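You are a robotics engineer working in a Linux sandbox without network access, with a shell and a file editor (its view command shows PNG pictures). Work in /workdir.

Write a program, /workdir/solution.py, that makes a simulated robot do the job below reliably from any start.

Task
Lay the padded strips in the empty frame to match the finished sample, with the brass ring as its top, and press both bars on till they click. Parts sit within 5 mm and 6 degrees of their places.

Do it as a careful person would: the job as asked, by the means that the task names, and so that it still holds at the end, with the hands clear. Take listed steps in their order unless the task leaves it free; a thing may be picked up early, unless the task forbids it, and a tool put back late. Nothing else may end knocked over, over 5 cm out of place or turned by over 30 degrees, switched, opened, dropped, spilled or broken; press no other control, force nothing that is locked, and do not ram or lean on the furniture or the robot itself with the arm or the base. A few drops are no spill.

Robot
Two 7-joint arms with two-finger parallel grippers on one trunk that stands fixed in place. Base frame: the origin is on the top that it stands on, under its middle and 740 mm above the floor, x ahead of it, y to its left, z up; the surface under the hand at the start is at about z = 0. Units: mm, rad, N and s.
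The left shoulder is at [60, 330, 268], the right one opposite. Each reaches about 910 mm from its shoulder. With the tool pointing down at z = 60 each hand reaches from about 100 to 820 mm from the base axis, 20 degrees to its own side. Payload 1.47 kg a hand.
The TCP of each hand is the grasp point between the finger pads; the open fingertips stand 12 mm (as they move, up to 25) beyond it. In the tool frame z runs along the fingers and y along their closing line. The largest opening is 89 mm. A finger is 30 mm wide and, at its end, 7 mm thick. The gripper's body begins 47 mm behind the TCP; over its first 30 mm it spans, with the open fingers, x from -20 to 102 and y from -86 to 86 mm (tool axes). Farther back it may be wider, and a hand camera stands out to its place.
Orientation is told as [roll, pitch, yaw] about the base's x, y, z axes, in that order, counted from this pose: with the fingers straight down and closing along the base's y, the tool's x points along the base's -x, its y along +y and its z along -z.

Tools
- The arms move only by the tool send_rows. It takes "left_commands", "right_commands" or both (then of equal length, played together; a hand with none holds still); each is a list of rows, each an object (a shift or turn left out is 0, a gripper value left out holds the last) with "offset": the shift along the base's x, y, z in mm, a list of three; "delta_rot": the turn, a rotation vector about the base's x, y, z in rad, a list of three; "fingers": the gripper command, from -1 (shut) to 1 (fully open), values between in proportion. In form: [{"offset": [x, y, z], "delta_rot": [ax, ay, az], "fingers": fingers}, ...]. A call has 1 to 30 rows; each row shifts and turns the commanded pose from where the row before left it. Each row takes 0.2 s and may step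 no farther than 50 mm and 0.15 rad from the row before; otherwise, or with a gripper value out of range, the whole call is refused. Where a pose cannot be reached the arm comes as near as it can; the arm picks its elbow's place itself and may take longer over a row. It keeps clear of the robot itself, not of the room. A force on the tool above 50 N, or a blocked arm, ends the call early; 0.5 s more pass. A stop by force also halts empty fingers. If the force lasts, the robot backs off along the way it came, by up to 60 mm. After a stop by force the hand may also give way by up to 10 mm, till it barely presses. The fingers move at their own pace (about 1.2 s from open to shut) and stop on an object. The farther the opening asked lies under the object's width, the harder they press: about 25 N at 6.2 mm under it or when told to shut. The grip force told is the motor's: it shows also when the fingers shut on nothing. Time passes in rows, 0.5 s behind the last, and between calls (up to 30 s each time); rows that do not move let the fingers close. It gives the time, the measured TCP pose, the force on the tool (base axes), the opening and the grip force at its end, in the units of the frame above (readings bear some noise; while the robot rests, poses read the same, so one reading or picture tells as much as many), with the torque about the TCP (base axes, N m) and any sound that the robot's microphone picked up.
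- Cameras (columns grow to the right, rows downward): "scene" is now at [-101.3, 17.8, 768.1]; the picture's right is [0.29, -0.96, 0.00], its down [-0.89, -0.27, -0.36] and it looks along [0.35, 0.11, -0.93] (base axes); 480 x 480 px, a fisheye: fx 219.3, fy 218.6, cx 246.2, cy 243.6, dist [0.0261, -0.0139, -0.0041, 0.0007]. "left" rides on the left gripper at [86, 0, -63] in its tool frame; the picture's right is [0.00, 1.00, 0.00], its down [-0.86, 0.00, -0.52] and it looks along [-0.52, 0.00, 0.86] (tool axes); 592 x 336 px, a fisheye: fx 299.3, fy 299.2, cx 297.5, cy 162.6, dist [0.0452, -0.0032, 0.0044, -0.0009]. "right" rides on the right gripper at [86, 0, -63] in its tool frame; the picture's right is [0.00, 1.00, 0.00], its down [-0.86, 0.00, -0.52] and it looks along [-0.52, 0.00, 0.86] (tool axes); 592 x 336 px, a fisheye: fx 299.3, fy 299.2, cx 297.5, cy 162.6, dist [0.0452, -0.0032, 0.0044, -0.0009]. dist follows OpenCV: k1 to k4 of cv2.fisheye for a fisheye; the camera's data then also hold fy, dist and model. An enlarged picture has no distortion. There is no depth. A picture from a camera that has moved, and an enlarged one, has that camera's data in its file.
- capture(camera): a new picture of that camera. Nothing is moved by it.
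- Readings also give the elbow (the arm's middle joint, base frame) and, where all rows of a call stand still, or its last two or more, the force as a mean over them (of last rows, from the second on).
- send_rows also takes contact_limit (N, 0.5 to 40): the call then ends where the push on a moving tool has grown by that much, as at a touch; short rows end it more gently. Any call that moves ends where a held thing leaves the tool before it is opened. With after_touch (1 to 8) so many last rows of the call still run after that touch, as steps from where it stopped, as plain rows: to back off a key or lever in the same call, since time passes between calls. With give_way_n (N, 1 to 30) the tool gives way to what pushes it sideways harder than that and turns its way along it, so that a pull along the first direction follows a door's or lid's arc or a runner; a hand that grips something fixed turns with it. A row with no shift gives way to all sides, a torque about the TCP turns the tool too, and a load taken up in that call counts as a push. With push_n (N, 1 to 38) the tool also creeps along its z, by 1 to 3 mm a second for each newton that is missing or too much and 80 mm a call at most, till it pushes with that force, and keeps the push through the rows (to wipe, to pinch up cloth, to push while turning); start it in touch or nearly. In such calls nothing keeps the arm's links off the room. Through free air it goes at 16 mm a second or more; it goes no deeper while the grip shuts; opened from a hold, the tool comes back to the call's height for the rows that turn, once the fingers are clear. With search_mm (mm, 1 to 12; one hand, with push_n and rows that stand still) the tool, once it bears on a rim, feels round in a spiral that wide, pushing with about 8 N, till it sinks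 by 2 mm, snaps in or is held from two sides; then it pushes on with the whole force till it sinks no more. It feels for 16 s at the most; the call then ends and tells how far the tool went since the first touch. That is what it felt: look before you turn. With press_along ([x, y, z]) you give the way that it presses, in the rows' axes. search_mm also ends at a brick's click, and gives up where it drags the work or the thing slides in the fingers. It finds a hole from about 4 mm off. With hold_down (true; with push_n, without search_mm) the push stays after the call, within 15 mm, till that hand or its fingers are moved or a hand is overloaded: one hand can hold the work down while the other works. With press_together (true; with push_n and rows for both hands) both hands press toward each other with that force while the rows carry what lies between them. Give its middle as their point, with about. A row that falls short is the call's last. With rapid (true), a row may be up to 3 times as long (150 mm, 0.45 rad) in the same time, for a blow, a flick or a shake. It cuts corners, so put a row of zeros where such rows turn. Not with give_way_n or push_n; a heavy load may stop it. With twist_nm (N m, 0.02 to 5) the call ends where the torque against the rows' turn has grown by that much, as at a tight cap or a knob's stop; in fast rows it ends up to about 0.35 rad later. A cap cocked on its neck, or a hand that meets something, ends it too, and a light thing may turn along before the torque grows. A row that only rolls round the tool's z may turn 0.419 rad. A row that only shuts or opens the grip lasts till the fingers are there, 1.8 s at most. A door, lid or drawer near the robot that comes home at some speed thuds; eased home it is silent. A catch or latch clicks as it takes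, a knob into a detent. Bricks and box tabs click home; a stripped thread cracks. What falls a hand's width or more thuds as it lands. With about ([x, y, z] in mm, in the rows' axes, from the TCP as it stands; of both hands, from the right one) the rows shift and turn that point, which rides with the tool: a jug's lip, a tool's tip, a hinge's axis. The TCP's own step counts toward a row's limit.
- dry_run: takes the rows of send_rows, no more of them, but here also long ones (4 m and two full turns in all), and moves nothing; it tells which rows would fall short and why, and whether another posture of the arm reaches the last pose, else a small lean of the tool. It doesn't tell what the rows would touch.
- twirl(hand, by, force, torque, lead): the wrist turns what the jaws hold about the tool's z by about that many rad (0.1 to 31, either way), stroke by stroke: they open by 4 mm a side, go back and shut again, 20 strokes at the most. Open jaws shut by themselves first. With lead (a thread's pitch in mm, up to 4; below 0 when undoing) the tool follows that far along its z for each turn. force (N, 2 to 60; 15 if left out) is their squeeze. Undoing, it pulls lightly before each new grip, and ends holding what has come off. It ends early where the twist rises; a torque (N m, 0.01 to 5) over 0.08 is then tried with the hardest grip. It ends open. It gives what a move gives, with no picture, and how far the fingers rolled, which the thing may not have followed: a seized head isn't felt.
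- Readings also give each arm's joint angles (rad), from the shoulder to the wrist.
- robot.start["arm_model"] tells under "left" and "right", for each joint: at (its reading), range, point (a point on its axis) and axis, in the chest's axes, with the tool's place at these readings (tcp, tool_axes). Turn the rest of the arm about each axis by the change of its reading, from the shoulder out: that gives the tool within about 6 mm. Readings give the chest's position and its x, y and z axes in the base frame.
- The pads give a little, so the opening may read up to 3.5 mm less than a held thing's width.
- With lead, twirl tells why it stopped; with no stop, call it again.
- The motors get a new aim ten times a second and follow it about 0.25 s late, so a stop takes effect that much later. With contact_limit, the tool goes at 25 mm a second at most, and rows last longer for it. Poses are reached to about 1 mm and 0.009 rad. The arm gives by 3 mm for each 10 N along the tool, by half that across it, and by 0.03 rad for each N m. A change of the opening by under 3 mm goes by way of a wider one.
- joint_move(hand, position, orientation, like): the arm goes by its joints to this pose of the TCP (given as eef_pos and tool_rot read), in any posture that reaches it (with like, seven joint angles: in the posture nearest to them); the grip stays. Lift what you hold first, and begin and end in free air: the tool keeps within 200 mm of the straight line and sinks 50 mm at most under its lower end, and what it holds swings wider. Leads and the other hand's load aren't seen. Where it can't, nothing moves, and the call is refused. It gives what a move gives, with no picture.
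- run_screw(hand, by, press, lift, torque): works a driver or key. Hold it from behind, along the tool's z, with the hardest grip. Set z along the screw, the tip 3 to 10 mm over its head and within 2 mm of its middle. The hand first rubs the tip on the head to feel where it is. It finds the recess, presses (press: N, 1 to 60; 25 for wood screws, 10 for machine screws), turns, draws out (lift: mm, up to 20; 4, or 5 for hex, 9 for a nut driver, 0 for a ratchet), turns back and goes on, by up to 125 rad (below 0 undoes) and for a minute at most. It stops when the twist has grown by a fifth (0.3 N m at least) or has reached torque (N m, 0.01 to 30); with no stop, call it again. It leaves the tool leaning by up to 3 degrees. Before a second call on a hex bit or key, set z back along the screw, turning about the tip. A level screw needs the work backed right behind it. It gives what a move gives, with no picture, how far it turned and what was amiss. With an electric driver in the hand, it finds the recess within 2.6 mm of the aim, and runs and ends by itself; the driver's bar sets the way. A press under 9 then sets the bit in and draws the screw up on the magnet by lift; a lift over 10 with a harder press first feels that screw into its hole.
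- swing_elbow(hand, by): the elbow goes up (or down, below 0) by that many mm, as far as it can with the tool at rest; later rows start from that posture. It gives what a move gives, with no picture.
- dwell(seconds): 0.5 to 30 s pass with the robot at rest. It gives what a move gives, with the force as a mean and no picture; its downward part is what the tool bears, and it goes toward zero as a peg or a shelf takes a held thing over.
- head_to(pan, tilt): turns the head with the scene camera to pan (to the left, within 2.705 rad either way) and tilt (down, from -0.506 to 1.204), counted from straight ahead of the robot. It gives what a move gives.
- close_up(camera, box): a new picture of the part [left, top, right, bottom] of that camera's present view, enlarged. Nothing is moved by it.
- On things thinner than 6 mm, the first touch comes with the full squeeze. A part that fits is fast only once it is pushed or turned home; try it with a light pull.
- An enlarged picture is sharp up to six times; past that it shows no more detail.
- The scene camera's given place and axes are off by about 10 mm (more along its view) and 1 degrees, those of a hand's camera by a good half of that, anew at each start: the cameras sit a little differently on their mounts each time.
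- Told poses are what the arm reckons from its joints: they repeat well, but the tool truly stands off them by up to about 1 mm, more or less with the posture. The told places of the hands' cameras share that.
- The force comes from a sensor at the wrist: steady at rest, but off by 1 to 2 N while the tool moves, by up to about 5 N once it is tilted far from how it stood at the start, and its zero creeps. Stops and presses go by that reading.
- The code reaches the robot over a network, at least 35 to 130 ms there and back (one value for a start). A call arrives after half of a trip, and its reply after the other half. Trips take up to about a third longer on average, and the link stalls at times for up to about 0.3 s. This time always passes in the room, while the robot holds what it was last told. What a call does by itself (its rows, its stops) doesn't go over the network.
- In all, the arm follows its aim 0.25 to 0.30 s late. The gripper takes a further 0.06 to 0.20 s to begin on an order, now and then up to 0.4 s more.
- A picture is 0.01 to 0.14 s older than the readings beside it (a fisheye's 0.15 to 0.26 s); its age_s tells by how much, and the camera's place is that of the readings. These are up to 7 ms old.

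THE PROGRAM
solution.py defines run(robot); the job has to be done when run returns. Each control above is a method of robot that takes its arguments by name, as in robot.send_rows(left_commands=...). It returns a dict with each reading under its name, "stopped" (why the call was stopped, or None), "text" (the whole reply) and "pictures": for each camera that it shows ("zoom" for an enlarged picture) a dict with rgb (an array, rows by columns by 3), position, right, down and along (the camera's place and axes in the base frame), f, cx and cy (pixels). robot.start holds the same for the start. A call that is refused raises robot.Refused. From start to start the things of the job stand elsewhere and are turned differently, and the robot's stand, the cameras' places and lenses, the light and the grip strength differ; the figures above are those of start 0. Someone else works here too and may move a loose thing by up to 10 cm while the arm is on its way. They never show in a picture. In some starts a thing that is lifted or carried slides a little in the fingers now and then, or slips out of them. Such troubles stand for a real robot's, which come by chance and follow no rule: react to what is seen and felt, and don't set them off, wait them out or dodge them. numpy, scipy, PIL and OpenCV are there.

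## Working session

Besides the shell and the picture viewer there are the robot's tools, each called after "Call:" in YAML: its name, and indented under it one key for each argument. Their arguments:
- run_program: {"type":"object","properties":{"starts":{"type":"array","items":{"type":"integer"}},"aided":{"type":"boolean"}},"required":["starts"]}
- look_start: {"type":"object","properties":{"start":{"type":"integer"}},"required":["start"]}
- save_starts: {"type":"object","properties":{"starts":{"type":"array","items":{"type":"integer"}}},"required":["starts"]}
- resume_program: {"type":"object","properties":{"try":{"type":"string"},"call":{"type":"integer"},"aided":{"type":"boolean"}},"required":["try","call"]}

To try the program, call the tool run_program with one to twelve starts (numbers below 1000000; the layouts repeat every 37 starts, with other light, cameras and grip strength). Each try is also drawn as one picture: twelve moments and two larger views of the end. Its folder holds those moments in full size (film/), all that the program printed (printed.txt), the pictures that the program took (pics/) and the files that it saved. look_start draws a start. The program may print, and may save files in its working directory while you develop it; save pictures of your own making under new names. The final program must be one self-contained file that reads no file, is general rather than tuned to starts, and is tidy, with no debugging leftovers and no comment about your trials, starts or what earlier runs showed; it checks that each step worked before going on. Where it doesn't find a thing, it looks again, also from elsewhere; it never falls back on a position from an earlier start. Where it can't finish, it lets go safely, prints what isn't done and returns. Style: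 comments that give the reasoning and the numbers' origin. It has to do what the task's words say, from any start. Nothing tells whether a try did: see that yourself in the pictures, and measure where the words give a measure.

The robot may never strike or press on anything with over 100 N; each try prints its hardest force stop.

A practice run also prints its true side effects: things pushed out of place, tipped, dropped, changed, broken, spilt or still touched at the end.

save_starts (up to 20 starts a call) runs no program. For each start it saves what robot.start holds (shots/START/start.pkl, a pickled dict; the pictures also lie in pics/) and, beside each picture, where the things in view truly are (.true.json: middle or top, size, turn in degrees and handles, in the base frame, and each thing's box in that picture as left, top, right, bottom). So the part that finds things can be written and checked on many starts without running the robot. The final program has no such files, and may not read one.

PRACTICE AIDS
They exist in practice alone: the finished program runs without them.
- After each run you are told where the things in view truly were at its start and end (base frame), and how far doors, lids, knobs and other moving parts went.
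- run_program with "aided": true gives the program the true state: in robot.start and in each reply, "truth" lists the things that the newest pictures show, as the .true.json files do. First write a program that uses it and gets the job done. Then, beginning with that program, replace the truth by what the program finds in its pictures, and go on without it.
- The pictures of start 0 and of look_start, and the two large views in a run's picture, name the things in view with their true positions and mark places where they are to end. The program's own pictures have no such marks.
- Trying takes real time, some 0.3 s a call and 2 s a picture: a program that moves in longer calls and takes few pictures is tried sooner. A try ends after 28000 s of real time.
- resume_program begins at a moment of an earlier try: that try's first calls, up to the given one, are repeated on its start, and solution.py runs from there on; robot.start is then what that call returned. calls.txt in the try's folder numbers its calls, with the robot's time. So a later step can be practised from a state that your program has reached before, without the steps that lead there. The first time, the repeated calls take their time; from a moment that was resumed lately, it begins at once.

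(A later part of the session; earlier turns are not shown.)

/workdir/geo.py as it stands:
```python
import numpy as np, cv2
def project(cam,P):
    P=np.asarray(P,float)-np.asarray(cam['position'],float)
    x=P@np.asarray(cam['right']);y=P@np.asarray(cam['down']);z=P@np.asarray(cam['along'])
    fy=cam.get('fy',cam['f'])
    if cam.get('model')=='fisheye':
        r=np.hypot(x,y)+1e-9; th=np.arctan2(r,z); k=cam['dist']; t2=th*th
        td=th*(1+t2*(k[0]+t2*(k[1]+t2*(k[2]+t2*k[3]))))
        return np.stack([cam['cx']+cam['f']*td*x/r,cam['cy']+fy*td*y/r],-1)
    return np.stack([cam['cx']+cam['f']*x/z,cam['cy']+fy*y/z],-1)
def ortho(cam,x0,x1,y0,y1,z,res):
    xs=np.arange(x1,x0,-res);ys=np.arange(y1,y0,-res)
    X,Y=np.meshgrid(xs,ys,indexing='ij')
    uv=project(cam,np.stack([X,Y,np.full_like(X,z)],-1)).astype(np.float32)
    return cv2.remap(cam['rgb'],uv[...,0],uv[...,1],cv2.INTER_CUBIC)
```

View /workdir/runs/004_start0/film.png

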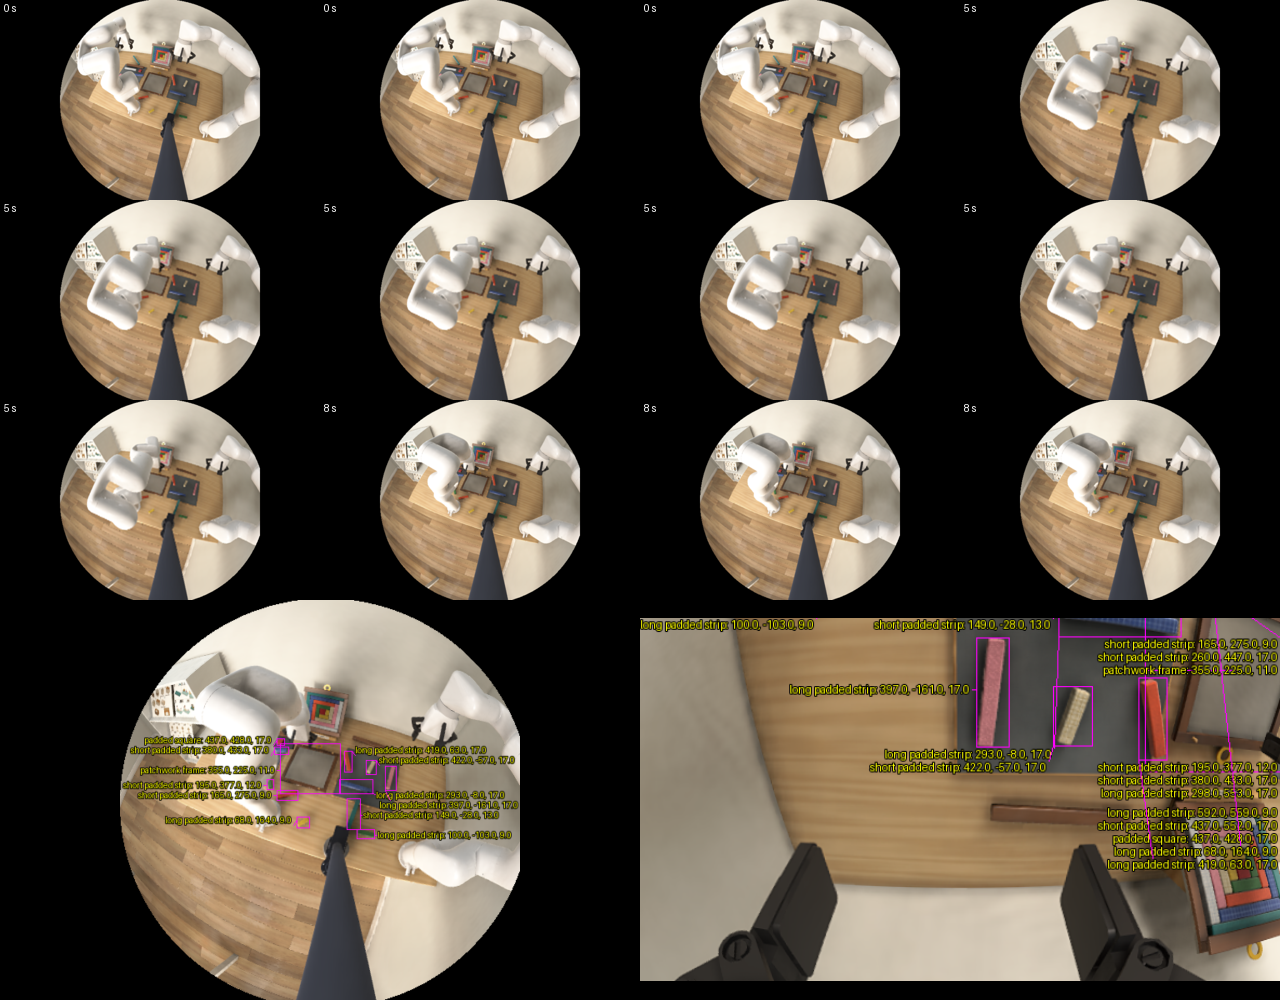

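```bash
cd /workdir; python3 - <<'E'
import cv2,numpy as np
L=[cv2.imread(f'runs/004_start0/pics/{n}.png') for n in ['005_left','010_left','006_zoom','008_zoom','011_zoom','012_zoom']]
L[5]=cv2.resize(L[5],(592,592))
cv2.imwrite('v/a.png',np.vstack([np.hstack(L[:2]),np.hstack(L[2:4]),np.hstack(L[4:6])]))
E
head -20 runs/004_start0/printed.txt
```

```text
time: 2.0
left_eef_pos: [439.6, 501.3, 321.5]
left_tool_rot: [0.0, -0.002, 0.0]
left_ft_force: [0.1, -0.1, 0.0]
left_wrist_torque: [0.01, 0.01, 0.01]
left_gripper_width: 88.8
left_grip_force: 0.1
left_joint angles: [-0.909, -0.239, 0.428, 1.998, 0.101, 1.36, 2.628]
left_elbow: [62.9, 298.9, 564.2]
right_eef_pos: [388.9, -200.3, 324.2]
right_tool_rot: [0.0, 0.002, 0.002]
right_ft_force: [0.1, 0.4, -0.4]
right_wrist_torque: [-0.07, 0.01, 0.0]
right_gripper_width: 88.8
right_grip_force: 0.0
right_joint angles: [0.578, -0.431, -0.162, 2.176, -0.068, 1.395, -2.7]
right_elbow: [0.8, -377.9, 555.9]
right joints allow a turn about the tool's z of: [6.283, -1.571]
the right forearm leant on something, up to 17 N
chest position: [0.0, 0.1, 268.0]
```

View /workdir/v/a.png

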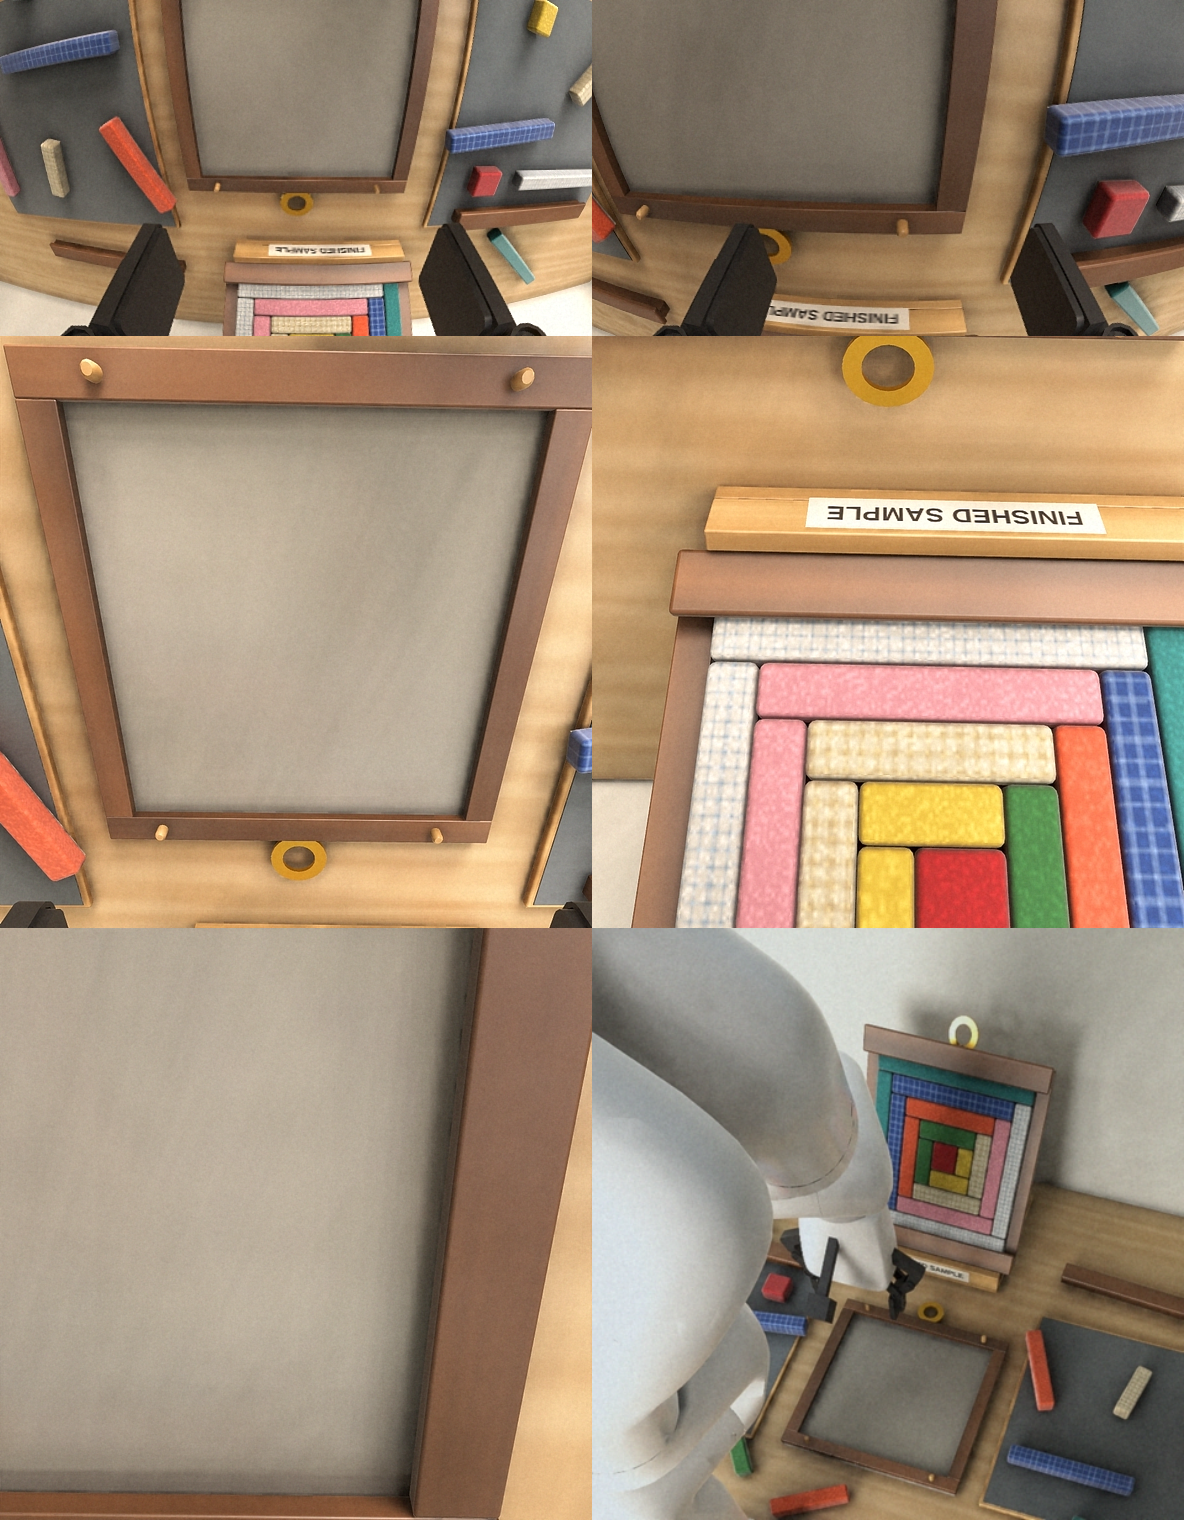

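```bash
cd /workdir; cat > xp.py <<'E'
import numpy as np, pickle, time
from scipy.spatial.transform import Rotation as Rot
class X:
    def __init__(s,robot): s.robot=robot; s.r=robot.start; s.log=[]
    def show(s,hand,tag=''):
        r=s.r
        extra=[l for l in r['text'].split('\n') if not (l.startswith(('left_','right_','chest','head','time')) or 'joints allow' in l)]
        print(tag,r.get('time'),hand,r[hand+'_eef_pos'],r[hand+'_tool_rot'],'F',r[hand+'_ft_force'],'w',r[hand+'_gripper_width'],r[hand+'_grip_force'],'q',r[hand+'_joint angles'],extra,r['stopped'])
    def go(s,hand,pos,rpy,f=None,step=40,**kw):
        r=s.r
        p=np.array(r[hand+'_eef_pos']);R=Rot.from_euler('xyz',r[hand+'_tool_rot'])
        d=np.array(pos)-p; rv=(Rot.from_euler('xyz',rpy)*R.inv()).as_rotvec()
        n=int(max(np.linalg.norm(d)/step,np.linalg.norm(rv)/0.13,1))+1
        rows=[dict(offset=(d/n).tolist(),delta_rot=(rv/n).tolist()) for i in range(n)]
        if f is not None: rows[0]['fingers']=f
        s.r=s.robot.send_rows(**{hand+'_commands':rows},**kw); s.show(hand); s.log.append(s.r)
    def grip(s,hand,f):
        s.r=s.robot.send_rows(**{hand+'_commands':[dict(fingers=f)]}); s.show(hand,'grip'); s.log.append(s.r)
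    def cap(s,h,box=None):
        r=s.robot.capture(camera=h) if box is None else s.robot.close_up(camera=h,box=box)
        s.log.append(r)
    def save(s): pickle.dump(s.log,open('log.pkl','wb'))
E
cat xp.py > solution.py; cat >> solution.py <<'E'
def run(robot):
    x=X(robot)
    # start 4: strip on its side at (540,-42) yaw 102; bar near (455,-60)
    x.go('right',[520,-42,150],[0,0,0])
    x.cap('right'); x.cap('right',[150,20,450,220])
    x.go('right',[470,-42,70],[0,0,0])
    x.cap('right'); x.cap('right',[150,100,450,300])
    x.go('right',[470,-42,150],[0,0,0])
    x.go('right',[520,-140,150],[0,0,1.57])
    x.go('right',[500,-200,60],[0,0,1.57])
    x.cap('right'); x.cap('right',[150,80,400,280])
    x.go('right',[520,-140,150],[0,0,1.57])
    x.go('right',[520,-42,150],[0,0,0])
    x.go('right',[520,-42,150],[0,0,-1.5])
    x.go('right',[520,-42,150],[0,0,-2.8])
    x.go('right',[560,-42,70],[0,0,-2.8])
    x.cap('right'); x.cap('right',[150,50,450,250])
    x.save()
E
```

```text
(no output)
```

Call:
run_program:
  starts: [4]

```text
start 4: the program ran to its end; ended at 19 s after 18 calls; force stops 0; side effects: none; picture: runs/005_start4/film.png
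truly, at the start (base frame, mm): patchwork frame middle [359.0, 237.0, 11.0], turned -92.0 degrees; long padded strip middle [245.0, 552.0, 17.0], turned -90.0 degrees; short padded strip middle [186.0, 610.0, 9.0], turned 127.0 degrees; short padded strip middle [193.0, 433.0, 9.0], turned -91.0 degrees; short padded strip middle [419.0, 574.0, 17.0], turned 66.0 degrees; long padded strip middle [341.0, 562.0, 17.0], turned -90.0 degrees; short padded strip middle [152.0, 247.0, 9.0], turned -172.0 degrees; short padded strip middle [655.0, 471.0, 9.0], turned 175.0 degrees; long padded strip middle [117.0, 575.0, 9.0], turned 64.0 degrees; short padded strip middle [540.0, 564.0, 15.0], turned 19.0 degrees; padded square middle [290.0, 555.0, 17.0], turned -65.0 degrees; short padded strip middle [152.0, -163.0, 9.0], turned 99.0 degrees; long padded strip middle [239.0, -268.0, 9.0], turned -42.0 degrees; long padded strip middle [326.0, 53.0, 17.0], turned -4.0 degrees; short padded strip middle [141.0, 92.0, 9.0], turned 6.0 degrees; long padded strip middle [540.0, -42.0, 10.0], turned 102.0 degrees
truly, at the end (base frame, mm): patchwork frame middle [359.0, 237.0, 11.0], turned -92.0 degrees; long padded strip middle [245.0, 552.0, 17.0], turned -90.0 degrees; short padded strip middle [186.0, 610.0, 9.0], turned 127.0 degrees; short padded strip middle [193.0, 433.0, 9.0], turned -91.0 degrees; short padded strip middle [419.0, 574.0, 17.0], turned 66.0 degrees; long padded strip middle [341.0, 562.0, 17.0], turned -90.0 degrees; short padded strip middle [152.0, 247.0, 9.0], turned -172.0 degrees; short padded strip middle [655.0, 471.0, 9.0], turned 175.0 degrees; long padded strip middle [117.0, 575.0, 9.0], turned 64.0 degrees; short padded strip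 middle [540.0, 564.0, 15.0], turned 19.0 degrees; padded square middle [290.0, 555.0, 17.0], turned -65.0 degrees; short padded strip middle [152.0, -163.0, 9.0], turned 99.0 degrees; long padded strip middle [239.0, -268.0, 9.0], turned -42.0 degrees; long padded strip middle [326.0, 53.0, 17.0], turned -4.0 degrees; short padded strip middle [141.0, 92.0, 9.0], turned 6.0 degrees; long padded strip middle [540.0, -42.0, 10.0], turned 102.0 degrees
.1, -0.1] w 88.9 0.1 q [0.471, 0.19, 0.148, 2.044, -0.037, 0.909, -2.501] [] None
 7.2 right [495.3, -80.1, 150.3] [-0.007, -0.002, 0.878] F [-0.2, -0.2, 0.0] w 88.9 0.1 q [-0.628, 0.564, 1.302, 2.005, -0.639, 1.063, -3.047] ['the right forearm leant on something, up to 83 N', 'hardest press of base, trunk or arm so far: 47 N', 'stops so far: 1', 'stopped in row 9 (right hand): the arm was blocked (forearm on something outside); the commanded pose is now the measured one'] stopped in row 9 (right hand): the arm was blocked (forearm on something outside); the commanded pose is now the measured one
 8.1 right [495.6, -85.3, 146.7] [-0.021, 0.0, 0.916] F [0.0, 0.4, 0.0] w 88.9 0.1 q [-0.658, 0.602, 1.337, 2.016, -0.7, 1.08, -3.053] ['the right forearm leant on something, up to 90 N', 'hardest press of base, trunk or arm so far: 57 N', 'stops so far: 2', 'stopped in row 2 (right hand): the arm was blocked (forearm on something outside); the commanded pose is now the measured one'] stopped in row 2 (right hand): the arm was blocked (forearm on something outside); the commanded pose is now the measured one
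 9.9 right [494.7, -71.9, 149.0] [-0.028, -0.002, 0.934] F [-0.2, 0.0, -0.1] w 88.9 0.0 q [-0.613, 0.614, 1.33, 1.993, -0.714, 1.094, -3.037] ['the right forearm leant on something, up to 40 N', 'hardest press of base, trunk or arm so far: 57 N', 'stops so far: 3', 'stopped in row 2 (right hand): the arm was blocked (forearm on something outside); the commanded pose is now the measured one'] stopped in row 2 (right hand): the arm was blocked (forearm on something outside); the commanded pose is now the measured one
 12.2 right [520.4, -42.2, 150.3] [0.0, 0.0, -0.002] F [0.2, 0.2, 0.2] w 88.9 0.0 q [-0.347, 0.574, 1.072, 1.833, -0.572, 1.082, -2.199] ['hardest press of base, trunk or arm so far: 57 N', 'stops so far: 3'] None
 15.2 right [519.9, -42.0, 150.4] [-0.002, 0.002, -1.497] F [0.0, 0.1, 0.1] w 88.9 0.0 q [-0.131, 0.429, 0.784, 1.85, -0.353, 1.007, -0.845] ['hardest press of base, trunk or arm so far: 57 N', 'stops so far: 3'] None
 18.0 right [520.5, -42.2, 149.3] [0.0, -0.005, -2.805] F [-0.1, 0.3, 0.0] w 88.9 0.1 q [0.042, 0.379, 0.578, 1.85, -0.243, 0.988, 0.387] ['hardest press of base, trunk or arm so far: 57 N', 'stops so far: 3'] None
 19.2 right [560.2, -41.9, 70.4] [0.002, 0.0, -2.803] F [-0.2, 0.0, 0.0] w 88.9 0.0 q [0.105, 0.604, 0.487, 1.758, -0.358, 0.869, 0.414] ['hardest press of base, trunk or arm so far: 57 N', 'stops so far: 3'] None
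```

```bash
cd /workdir; ls runs/005_start4/pics/*.png; python3 - <<'E'
import cv2,numpy as np,glob
L=[cv2.imread(n) for n in sorted(glob.glob('runs/005_start4/pics/*zoom.png'))]
cv2.imwrite('v/a.png',np.vstack([np.hstack(L[:2]),np.hstack(L[2:4])]))
E
```

```text
runs/005_start4/pics/000_left.png
runs/005_start4/pics/000_right.png
runs/005_start4/pics/000_scene.png
runs/005_start4/pics/002_right.png
runs/005_start4/pics/003_zoom.png
runs/005_start4/pics/005_right.png
runs/005_start4/pics/006_zoom.png
runs/005_start4/pics/011_right.png
runs/005_start4/pics/012_zoom.png
runs/005_start4/pics/019_right.png
runs/005_start4/pics/020_zoom.png
```

View /workdir/v/a.png

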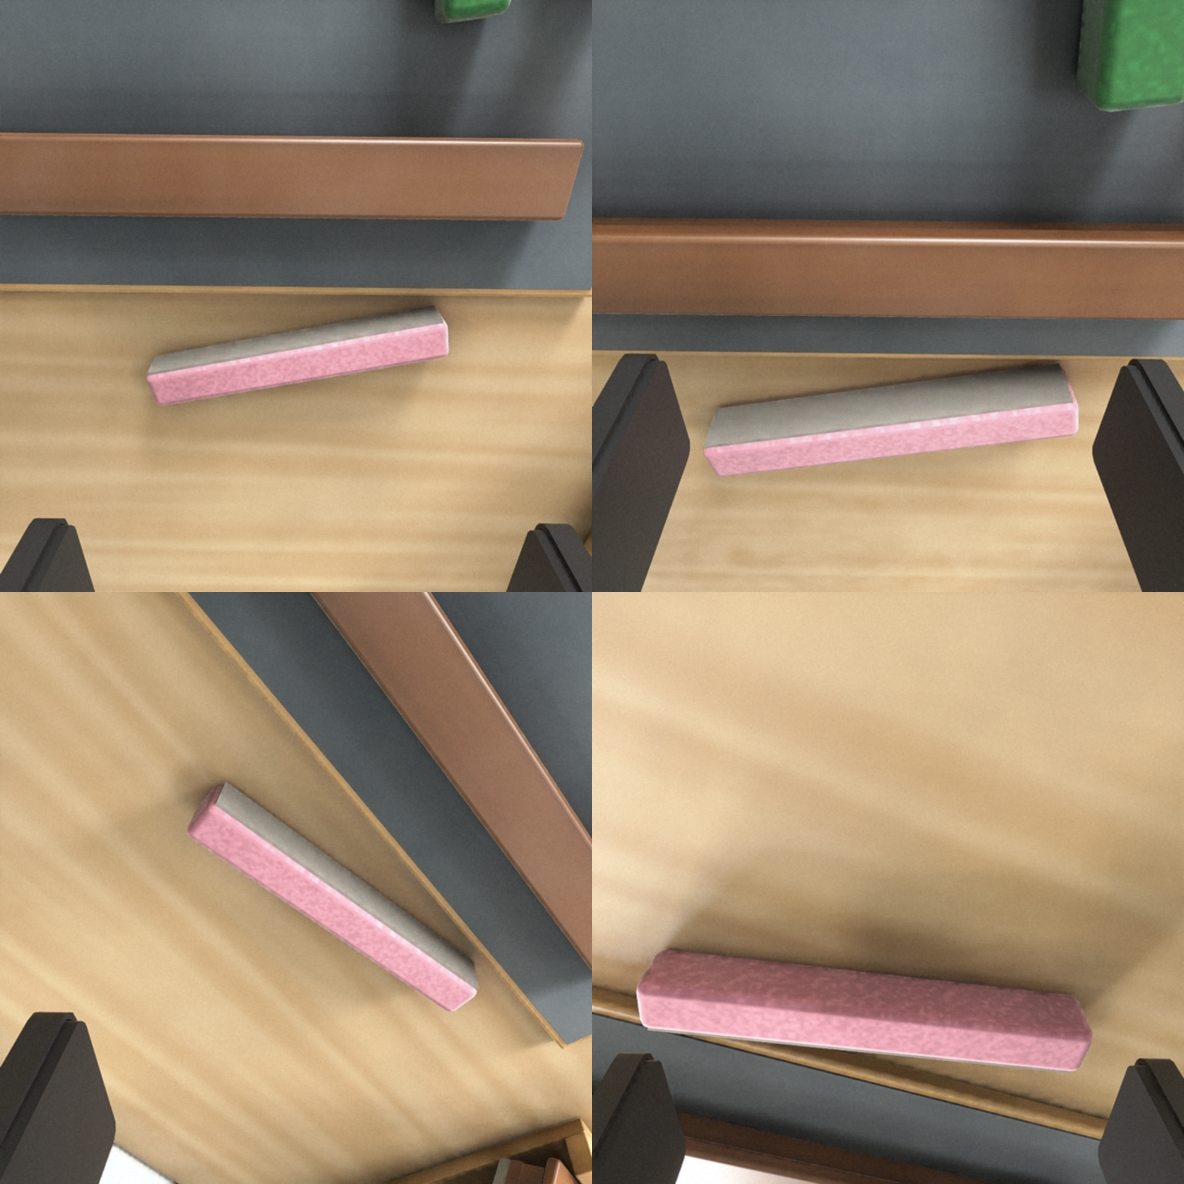

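```bash
cd /workdir; cat xp.py > solution.py; cat >> solution.py <<'E'
def run(robot):
    x=X(robot)
    h='left'
    # start 0: left bar near (485,520) along y
    x.go(h,[480,450,150],[0,0,0])
    x.cap(h)
    x.go(h,[485,400,150],[0,0,1.57])
    x.go(h,[485,330,60],[0,0,1.57])
    x.cap(h); x.cap(h,[230,170,360,300])
    x.go(h,[485,330,60],[0,-0.5,1.57])
    x.cap(h); x.cap(h,[230,80,360,210])
    x.go(h,[485,400,150],[0,0,1.57])
    x.go(h,[400,230,150],[0,0,1.57])
    x.cap(h)
    x.go(h,[440,230,60],[0,0,1.57])
    x.cap(h); x.cap(h,[180,150,360,330])
    x.go(h,[400,230,100],[0,-0.5,1.57])
    x.cap(h)
    x.go(h,[400,230,150],[0,0,1.57])
    x.go(h,[355,230,200],[0,0,0])
    x.cap(h); x.cap(h,[148,0,444,220])
    x.go(h,[400,150,60],[0,0,0])
    x.cap(h); x.cap(h,[220,150,380,310])
    x.save()
E
```

```text
(no output)
```

Call:
run_program:
  starts: [0]

```text
start 0: the program ran to its end; ended at 15 s after 24 calls; force stops 0; side effects: none; picture: runs/006_start0/film.png
truly, at the start (base frame, mm): patchwork frame middle [355.0, 225.0, 11.0], turned -91.0 degrees; long padded strip middle [592.0, 559.0, 9.0], turned -131.0 degrees; short padded strip middle [260.0, 447.0, 17.0], turned 169.0 degrees; short padded strip middle [293.0, 633.0, 17.0], turned -11.0 degrees; short padded strip middle [165.0, 275.0, 9.0], turned 121.0 degrees; long padded strip middle [167.0, 506.0, 9.0], turned -94.0 degrees; short padded strip middle [195.0, 377.0, 12.0], turned -145.0 degrees; short padded strip middle [380.0, 433.0, 17.0], turned 99.0 degrees; long padded strip middle [298.0, 553.0, 17.0], turned -39.0 degrees; short padded strip middle [437.0, 552.0, 17.0], turned -90.0 degrees; padded square middle [437.0, 428.0, 17.0], turned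 -90.0 degrees; short padded strip middle [149.0, -28.0, 13.0], turned -5.0 degrees; long padded strip middle [68.0, 164.0, 9.0], turned 141.0 degrees; long padded strip middle [293.0, -8.0, 17.0], turned -90.0 degrees; short padded strip middle [422.0, -57.0, 17.0], turned -13.0 degrees; long padded strip middle [397.0, -161.0, 17.0], turned -4.0 degrees
truly, at the end (base frame, mm): patchwork frame middle [355.0, 225.0, 11.0], turned -91.0 degrees; long padded strip middle [592.0, 559.0, 9.0], turned -131.0 degrees; short padded strip middle [260.0, 447.0, 17.0], turned 169.0 degrees; short padded strip middle [293.0, 633.0, 17.0], turned -11.0 degrees; short padded strip middle [165.0, 275.0, 9.0], turned 121.0 degrees; long padded strip middle [167.0, 506.0, 9.0], turned -94.0 degrees; short padded strip middle [195.0, 377.0, 12.0], turned -145.0 degrees; short padded strip middle [380.0, 433.0, 17.0], turned 99.0 degrees; long padded strip middle [298.0, 553.0, 17.0], turned -39.0 degrees; short padded strip middle [437.0, 552.0, 17.0], turned -90.0 degrees; padded square middle [437.0, 428.0, 17.0], turned -90.0 degrees; short padded strip middle [149.0, -28.0, 13.0], turned -5.0 degrees; long padded strip middle [68.0, 164.0, 9.0], turned 141.0 degrees; long padded strip middle [293.0, -8.0, 17.0], turned -90.0 degrees; short padded strip middle [422.0, -57.0, 17.0], turned -13.0 degrees; long padded strip middle [397.0, -161.0, 17.0], turned -4.0 degrees
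.2, -0.1] w 88.8 0.1 q [-1.951, -1.246, 1.346, 2.197, 1.183, 1.555, 3.058] ['left hand out of reach, approached as far as the arm can: row 1 (row 1: the arm would meet the other arm; short by 25.0 mm and 0.122 rad)'] None
 7.6 left [483.4, 419.5, 150.1] [-0.004, 0.0, 0.958] F [0.1, -0.2, 0.0] w 88.8 0.0 q [-1.951, -1.246, 1.346, 2.197, 1.183, 1.555, 3.058] ['left hand out of reach, approached as far as the arm can: row 1 (row 1: the arm would meet the other arm; short by 18.0 mm and 0.105 rad)'] None
 8.5 left [483.4, 419.5, 150.1] [-0.004, 0.0, 0.958] F [0.0, -0.2, 0.1] w 88.8 0.0 q [-1.951, -1.246, 1.346, 2.197, 1.183, 1.555, 3.058] ['left hand out of reach, approached as far as the arm can: row 1 (row 1: the arm would meet the other arm; short by 4.0 mm and 0.122 rad)'] None
 9.2 left [483.4, 419.5, 150.1] [-0.004, 0.0, 0.958] F [-0.1, 0.0, 0.1] w 88.8 0.1 q [-1.951, -1.246, 1.346, 2.197, 1.183, 1.555, 3.058] ['left hand out of reach, approached as far as the arm can: row 1 (row 1: the arm would meet the other arm; short by 35.0 mm and 0.105 rad)'] None
 10.1 left [483.4, 419.5, 150.1] [-0.004, 0.0, 0.958] F [0.0, -0.1, -0.1] w 88.8 0.0 q [-1.951, -1.246, 1.346, 2.197, 1.183, 1.555, 3.058] ['left hand out of reach, approached as far as the arm can: row 1 (row 1: the arm would meet the other arm; short by 36.0 mm and 0.105 rad)'] None
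 11.0 left [483.4, 419.5, 150.1] [-0.004, 0.0, 0.958] F [0.2, -0.2, 0.3] w 88.8 0.1 q [-1.951, -1.246, 1.346, 2.197, 1.183, 1.555, 3.058] ['left hand out of reach, approached as far as the arm can: row 1 (row 1: the arm would meet the other arm; short by 30.0 mm and 0.105 rad)'] None
 11.8 left [483.4, 419.5, 150.1] [-0.004, 0.0, 0.958] F [0.2, -0.2, 0.0] w 88.8 0.1 q [-1.951, -1.246, 1.346, 2.197, 1.183, 1.555, 3.058] ['left hand out of reach, approached as far as the arm can: row 1 (row 1: the arm would meet the other arm; short by 35.0 mm and 0.105 rad)'] None
 12.6 left [471.5, 401.5, 154.3] [-0.004, -0.002, 0.869] F [0.1, -0.1, -0.1] w 88.8 0.1 q [-1.869, -1.244, 1.314, 2.246, 1.162, 1.557, 2.998] ['left hand out of reach, approached as far as the arm can: row 1 (row 1: the arm would meet the other arm; short by 7.0 mm and 0.035 rad)'] None
 15.0 left [406.5, 173.2, 68.7] [0.005, 0.0, 0.08] F [0.4, -0.1, -0.1] w 88.8 0.1 q [-1.168, -1.187, 1.513, 2.447, 1.271, 1.312, 2.779] ['left hand out of reach, approached as far as the arm can: row 7 (row 7: the arm would meet the other arm; short by 26.0 mm and 0.087 rad)'] None
```

```bash
cd /workdir; cat >> xp.py <<'E'

DOWN=np.diag([-1.,1.,-1.])
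def rotm(axis,a):
    x,y,z=axis; K=np.array([[0,-z,y],[z,0,-x],[-y,x,0]])
    return np.eye(3)+np.sin(a)*K+(1-np.cos(a))*K@K
class Kin:
    def __init__(s,start,hand):
        m=start['arm_model'][hand]; c=np.array(start['chest position'])
        s.q0=np.array(m['at']); s.lim=np.array(m['range'])
        s.pt=np.array(m['point'])+c; s.ax=np.array(m['axis']); s.ax/=np.linalg.norm(s.ax,axis=1)[:,None]
        s.tcp=np.array(m['tcp'])+c; s.R=np.array(m['tool_axes']).T; s.sg=np.sign(s.ax[0][2])
    def fk(s,q):
        R=np.eye(3);t=np.zeros(3);P=[];A=[]
        for i in range(7):
            P.append(R@s.pt[i]+t);A.append(R@s.ax[i])
            Ri=rotm(s.ax[i],q[i]-s.q0[i]); t=t+R@(s.pt[i]-Ri@s.pt[i]); R=R@Ri
        return R@s.tcp+t,R@s.R,np.array(P),np.array(A)
    def ik(s,pos,rpy):
        Rt=Rot.from_euler('xyz',rpy).as_matrix()@DOWN
        w=np.array(pos)-Rt[:,2]*150
        az=np.arctan2(w[1]-s.pt[0][1],w[0]-s.pt[0][0])
        psi=(rpy[2]-az)%(2*np.pi)
        q=np.array([s.sg*az,0.2,0,1.9,0,1.0,s.sg*(np.pi-psi)])
        for it in range(60):
            p,R,P,A=s.fk(q)
            e=np.r_[(pos-p)/300,Rot.from_matrix(Rt@R.T).as_rotvec()]
            if np.abs(e).max()<1e-4: return q
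            J=np.vstack([np.cross(A,p-P).T/300,A.T]); J[:,2]=0
            d=J.T@np.linalg.solve(J@J.T+1e-3*np.eye(6),e); q=q+d*min(1,0.4/np.abs(d).max())
        return None
def jm(x,hand,pos,rpy):
    q=Kin(x.robot.start,hand).ik(np.array(pos,float),rpy)
    t=time.time()
    try: x.r=x.robot.joint_move(hand=hand,position=list(map(float,pos)),orientation=list(map(float,rpy)),like=q.tolist())
    except x.robot.Refused as e: print('REFUSED',pos,rpy,q,e); return
    x.log.append(x.r)
    x.show(hand,'jm %s %.1fs'%(np.round(q,2),time.time()-t))
E
python3 - <<'E'
from xp import *
d=pickle.load(open('shots/0/start.pkl','rb'))
np.set_printoptions(precision=3,suppress=True)
for h in ['left','right']:
    k=Kin(d,h)
    p,R,P,A=k.fk(np.zeros(7)); print(p,R,P,A,sep='\n')
    print(k.ik(np.array([400,230.,150]),[0,0,1.57]))
L=pickle.load(open('runs/006_start0/log.pkl','rb'))
k=Kin(d,'left')
for r in L:
    if 'left_eef_pos' in r: print(k.fk(r['left_joint angles'])[0]-r['left_eef_pos'],end=' ')
E
cat xp.py > solution.py; cat >> solution.py <<'E'
def run(robot):
    x=X(robot)
    h='left'
    jm(x,'right',[450,-200,325],[0,0,0])
    jm(x,h,[480,450,150],[0,0,0])
    x.cap(h)
    jm(x,h,[485,400,150],[0,0,1.57])
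    x.go(h,[485,330,60],[0,0,1.57])
    x.cap(h); x.cap(h,[230,170,360,300])
    x.go(h,[485,330,60],[0,-0.5,1.57])
    x.cap(h); x.cap(h,[230,80,360,210])
    x.go(h,[485,400,150],[0,0,1.57])
    jm(x,h,[400,230,150],[0,0,1.57])
    x.cap(h)
    x.go(h,[440,230,60],[0,0,1.57])
    x.cap(h); x.cap(h,[180,150,360,330])
    x.go(h,[400,230,100],[0,-0.5,1.57])
    x.cap(h)
    x.go(h,[400,230,150],[0,0,1.57])
    jm(x,h,[355,230,200],[0,0,0])
    x.cap(h); x.cap(h,[148,0,444,220])
    x.go(h,[400,150,60],[0,0,0])
    x.cap(h); x.cap(h,[220,150,380,310])
    x.go(h,[400,150,200],[0,0,0])
    jm(x,h,[200,150,250],[0,0,-2.5])
    x.cap(h)
    x.save()
E
```

```text
[ -40.982  330.122 1150.251]
[[-1.  0. -0.]
 [-0. -1.  0.]
 [-0.  0.  1.]]
[[  60.     330.     268.   ]
 [  60.     330.     268.   ]
 [  60.024  329.942  561.084]
 [ 112.485  329.972  561.01 ]
 [  34.972  330.05   903.513]
 [  34.972  330.05   903.513]
 [ -41.011  330.081 1000.451]]
[[ 0.  0. -1.]
 [ 0.  1.  0.]
 [-0. -0. -1.]
 [ 0.  1. -0.]
 [ 0. -0. -1.]
 [ 0.  1. -0.]
 [ 0. -0. -1.]]
[ 0.286 -0.279  0.     2.569 -0.     0.852 -1.285]
[ -40.835 -330.014 1150.336]
[[-1. -0.  0.]
 [ 0. -1. -0.]
 [ 0. -0.  1.]]
[[  60.    -330.     268.   ]
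 [  60.    -330.     268.   ]
 [  60.025 -329.982  561.03 ]
 [ 112.544 -329.973  561.072]
 [  35.13  -330.048  903.55 ]
 [  35.13  -330.048  903.55 ]
 [ -40.842 -329.968 1000.536]]
[[ 0.  0.  1.]
 [-0.  1.  0.]
 [ 0.  0.  1.]
 [-0.  1.  0.]
 [ 0. -0.  1.]
 [ 0.  1.  0.]
 [ 0. -0.  1.]]
[1.025 0.72  0.    1.236 0.    1.186 2.597]
[0.245 0.346 0.15 ] [-0.21   0.193 -0.417] [ 0.47  -0.39   0.053] [ 0.57  -0.39   0.053] [ 0.57  -0.39   0.053] [ 0.57  -0.39   0.053] [ 0.57  -0.39   0.053] [ 0.57  -0.39   0.053] [ 0.57  -0.39   0.053] [ 0.138 -0.174  0.47 ] [0.365 0.038 0.355] 
```

Call:
run_program:
  starts: [0]

```text
start 0: the program ran to its end; ended at 31 s after 28 calls; force stops 0; side effects: none; picture: runs/007_start0/film.png
truly, at the start (base frame, mm): patchwork frame middle [355.0, 225.0, 11.0], turned -91.0 degrees; long padded strip middle [592.0, 559.0, 9.0], turned -131.0 degrees; short padded strip middle [260.0, 447.0, 17.0], turned 169.0 degrees; short padded strip middle [293.0, 633.0, 17.0], turned -11.0 degrees; short padded strip middle [165.0, 275.0, 9.0], turned 121.0 degrees; long padded strip middle [167.0, 506.0, 9.0], turned -94.0 degrees; short padded strip middle [195.0, 377.0, 12.0], turned -145.0 degrees; short padded strip middle [380.0, 433.0, 17.0], turned 99.0 degrees; long padded strip middle [298.0, 553.0, 17.0], turned -39.0 degrees; short padded strip middle [437.0, 552.0, 17.0], turned -90.0 degrees; padded square middle [437.0, 428.0, 17.0], turned -90.0 degrees; short padded strip middle [149.0, -28.0, 13.0], turned -5.0 degrees; long padded strip middle [68.0, 164.0, 9.0], turned 141.0 degrees; long padded strip middle [293.0, -8.0, 17.0], turned -90.0 degrees; short padded strip middle [422.0, -57.0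, 17.0], turned -13.0 degrees; long padded strip middle [397.0, -161.0, 17.0], turned -4.0 degrees
truly, at the end (base frame, mm): patchwork frame middle [388.0, 245.0, 11.0], turned -91.0 degrees; long padded strip middle [592.0, 559.0, 9.0], turned -131.0 degrees; short padded strip middle [260.0, 447.0, 17.0], turned 169.0 degrees; short padded strip middle [293.0, 633.0, 17.0], turned -11.0 degrees; short padded strip middle [165.0, 275.0, 9.0], turned 121.0 degrees; long padded strip middle [167.0, 506.0, 9.0], turned -94.0 degrees; short padded strip middle [195.0, 377.0, 12.0], turned -145.0 degrees; short padded strip middle [380.0, 433.0, 17.0], turned 99.0 degrees; long padded strip middle [298.0, 553.0, 17.0], turned -39.0 degrees; short padded strip middle [437.0, 552.0, 17.0], turned -90.0 degrees; padded square middle [437.0, 428.0, 17.0], turned -90.0 degrees; short padded strip middle [149.0, -28.0, 13.0], turned -5.0 degrees; long padded strip middle [68.0, 164.0, 9.0], turned 141.0 degrees; long padded strip middle [293.0, -8.0, 17.0], turned -90.0 degrees; short padded strip middle [422.0, -57.0, 17.0], turned -13.0 degrees; long padded strip middle [397.0, -161.0, 17.0], turned -4.0 degrees
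jm [ 0.32 -0.23  0.    2.01  0.    1.37 -2.82] 2.5s 2.2 right [450.4, -198.9, 324.8] [-0.003, -0.002, 0.0] F [0.2, 0.2, -0.1] w 88.8 0.1 q [0.342, -0.23, -0.014, 2.005, -0.007, 1.365, -2.812] [] None
jm [-0.28 -0.01  0.    2.29 -0.    0.86  2.86] 2.5s 3.8 left [479.8, 450.0, 149.9] [0.001, 0.0, 0.002] F [0.0, -0.2, 0.1] w 88.8 0.1 q [-0.387, -0.007, 0.11, 2.29, 0.0, 0.859, 2.866] [] None
jm [-0.16 -0.03  0.    2.31 -0.    0.86 -1.73] 6.7s 9.8 left [485.2, 399.5, 150.1] [0.0, 0.0, 1.57] F [-0.1, -0.1, 0.0] w 88.8 0.1 q [-0.246, -0.024, 0.084, 2.309, 0.002, 0.857, -1.735] [] None
 11.2 left [484.5, 330.1, 59.9] [0.0, 0.0, 1.572] F [0.3, 0.1, 0.3] w 88.8 0.1 q [-0.154, 0.15, 0.152, 2.41, -0.042, 0.585, -1.539] [] None
 12.7 left [485.3, 330.6, 60.5] [-0.002, -0.497, 1.573] F [0.2, -0.2, -0.1] w 88.8 0.1 q [0.197, 0.232, -0.003, 2.313, -0.689, 0.829, -0.841] [] None
 14.2 left [484.3, 399.1, 149.0] [-0.005, 0.0, 1.561] F [-0.1, 0.0, -0.2] w 88.8 0.0 q [-0.056, -0.031, -0.105, 2.32, -0.003, 0.846, -1.74] [] None
jm [ 0.29 -0.28  0.    2.57 -0.    0.85 -1.29] 2.0s 15.6 left [400.1, 229.9, 149.5] [0.0, 0.0, 1.573] F [-0.1, -0.1, -0.1] w 88.8 0.2 q [0.286, -0.279, 0.0, 2.571, 0.0, 0.85, -1.281] [] None
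 17.1 left [439.6, 230.3, 60.1] [0.004, 0.0, 1.566] F [-0.1, -0.1, 0.1] w 88.8 0.0 q [0.272, 0.063, -0.016, 2.524, 0.003, 0.56, -1.321] [] None
 18.6 left [400.4, 229.6, 100.8] [-0.004, -0.497, 1.567] F [0.3, -0.3, 0.2] w 88.8 0.0 q [0.426, 0.016, 0.098, 2.436, -0.515, 1.014, -0.703] [] None
 20.0 left [399.9, 229.4, 149.5] [-0.002, -0.002, 1.572] F [0.2, -0.2, -0.1] w 88.8 0.1 q [0.384, -0.281, -0.094, 2.571, -0.038, 0.85, -1.25] [] None
jm [ 0.33 -0.52  0.    2.61 -0.    1.06 -2.81] 3.8s 22.5 left [354.7, 229.7, 200.7] [-0.002, -0.005, 0.0] F [0.0, -0.1, -0.3] w 88.8 0.1 q [0.335, -0.529, -0.005, 2.613, -0.003, 1.052, -2.81] [] None
 24.2 left [400.0, 150.7, 59.3] [0.003, 0.005, 0.004] F [-0.1, -0.2, 0.2] w 88.8 0.1 q [0.403, 0.044, 0.082, 2.55, -0.007, 0.553, -2.648] [] None
 25.7 left [400.6, 150.2, 200.5] [-0.005, 0.002, -0.005] F [0.2, 0.0, 0.0] w 88.8 0.1 q [0.405, -0.251, 0.075, 2.386, 0.028, 1.007, -2.684] [] None
jm [ 0.91 -0.91  0.    2.68  0.    1.37  1.55] 7.8s 31.3 left [199.8, 149.6, 250.3] [0.002, 0.0, -2.501] F [0.2, -0.1, -0.1] w 88.8 0.1 q [0.939, -0.911, -0.021, 2.683, -0.017, 1.368, 1.569] [] None
```

```bash
cd /workdir; ls runs/007_start0/pics/*.png | xargs -n1 basename | tr '\n' ' '; python3 - <<'E'
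import cv2,numpy as np,glob
L=[cv2.imread(n) for n in sorted(glob.glob('runs/007_start0/pics/*zoom.png'))]
M=[cv2.imread(n) for n in sorted(glob.glob('runs/007_start0/pics/*left.png'))]
cv2.imwrite('v/a.png',np.vstack([np.hstack(L[:2]),np.hstack([L[2],L[4]]),np.hstack([M[3],M[-1]])]))
E
```

```text
000_left.png 000_right.png 000_scene.png 003_left.png 007_left.png 008_zoom.png 010_left.png 011_zoom.png 015_left.png 017_left.png 018_zoom.png 020_left.png 024_left.png 025_zoom.png 027_left.png 028_zoom.png 032_left.png 
```

View /workdir/v/a.png

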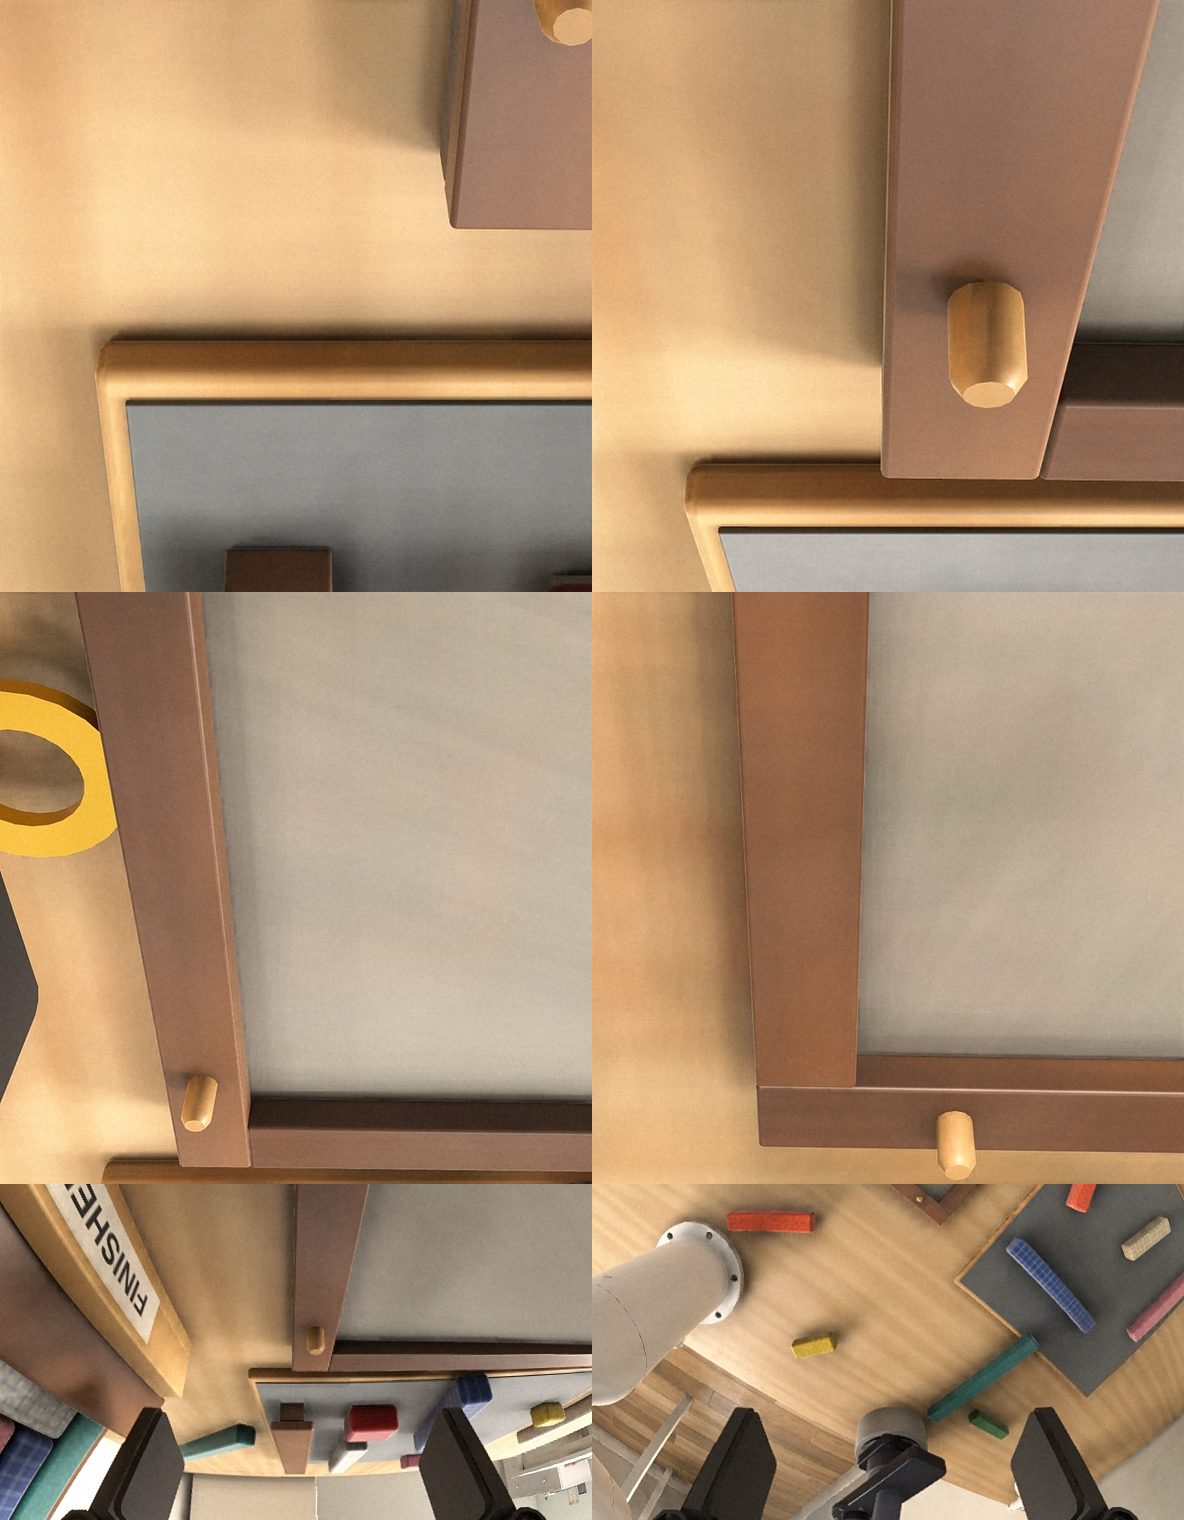

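```bash
cd /workdir; python3 - <<'E'
import cv2,numpy as np,pickle
from geo import *
L=pickle.load(open('runs/004_start0/log.pkl','rb'))
c=L[1]['pictures']['zoom']
im=ortho(c,220,500,90,360,13,0.25)[...,::-1]
cv2.imwrite('v/a.png',im); print(im.shape)
E
```

```text
(1120, 1080, 3)
```

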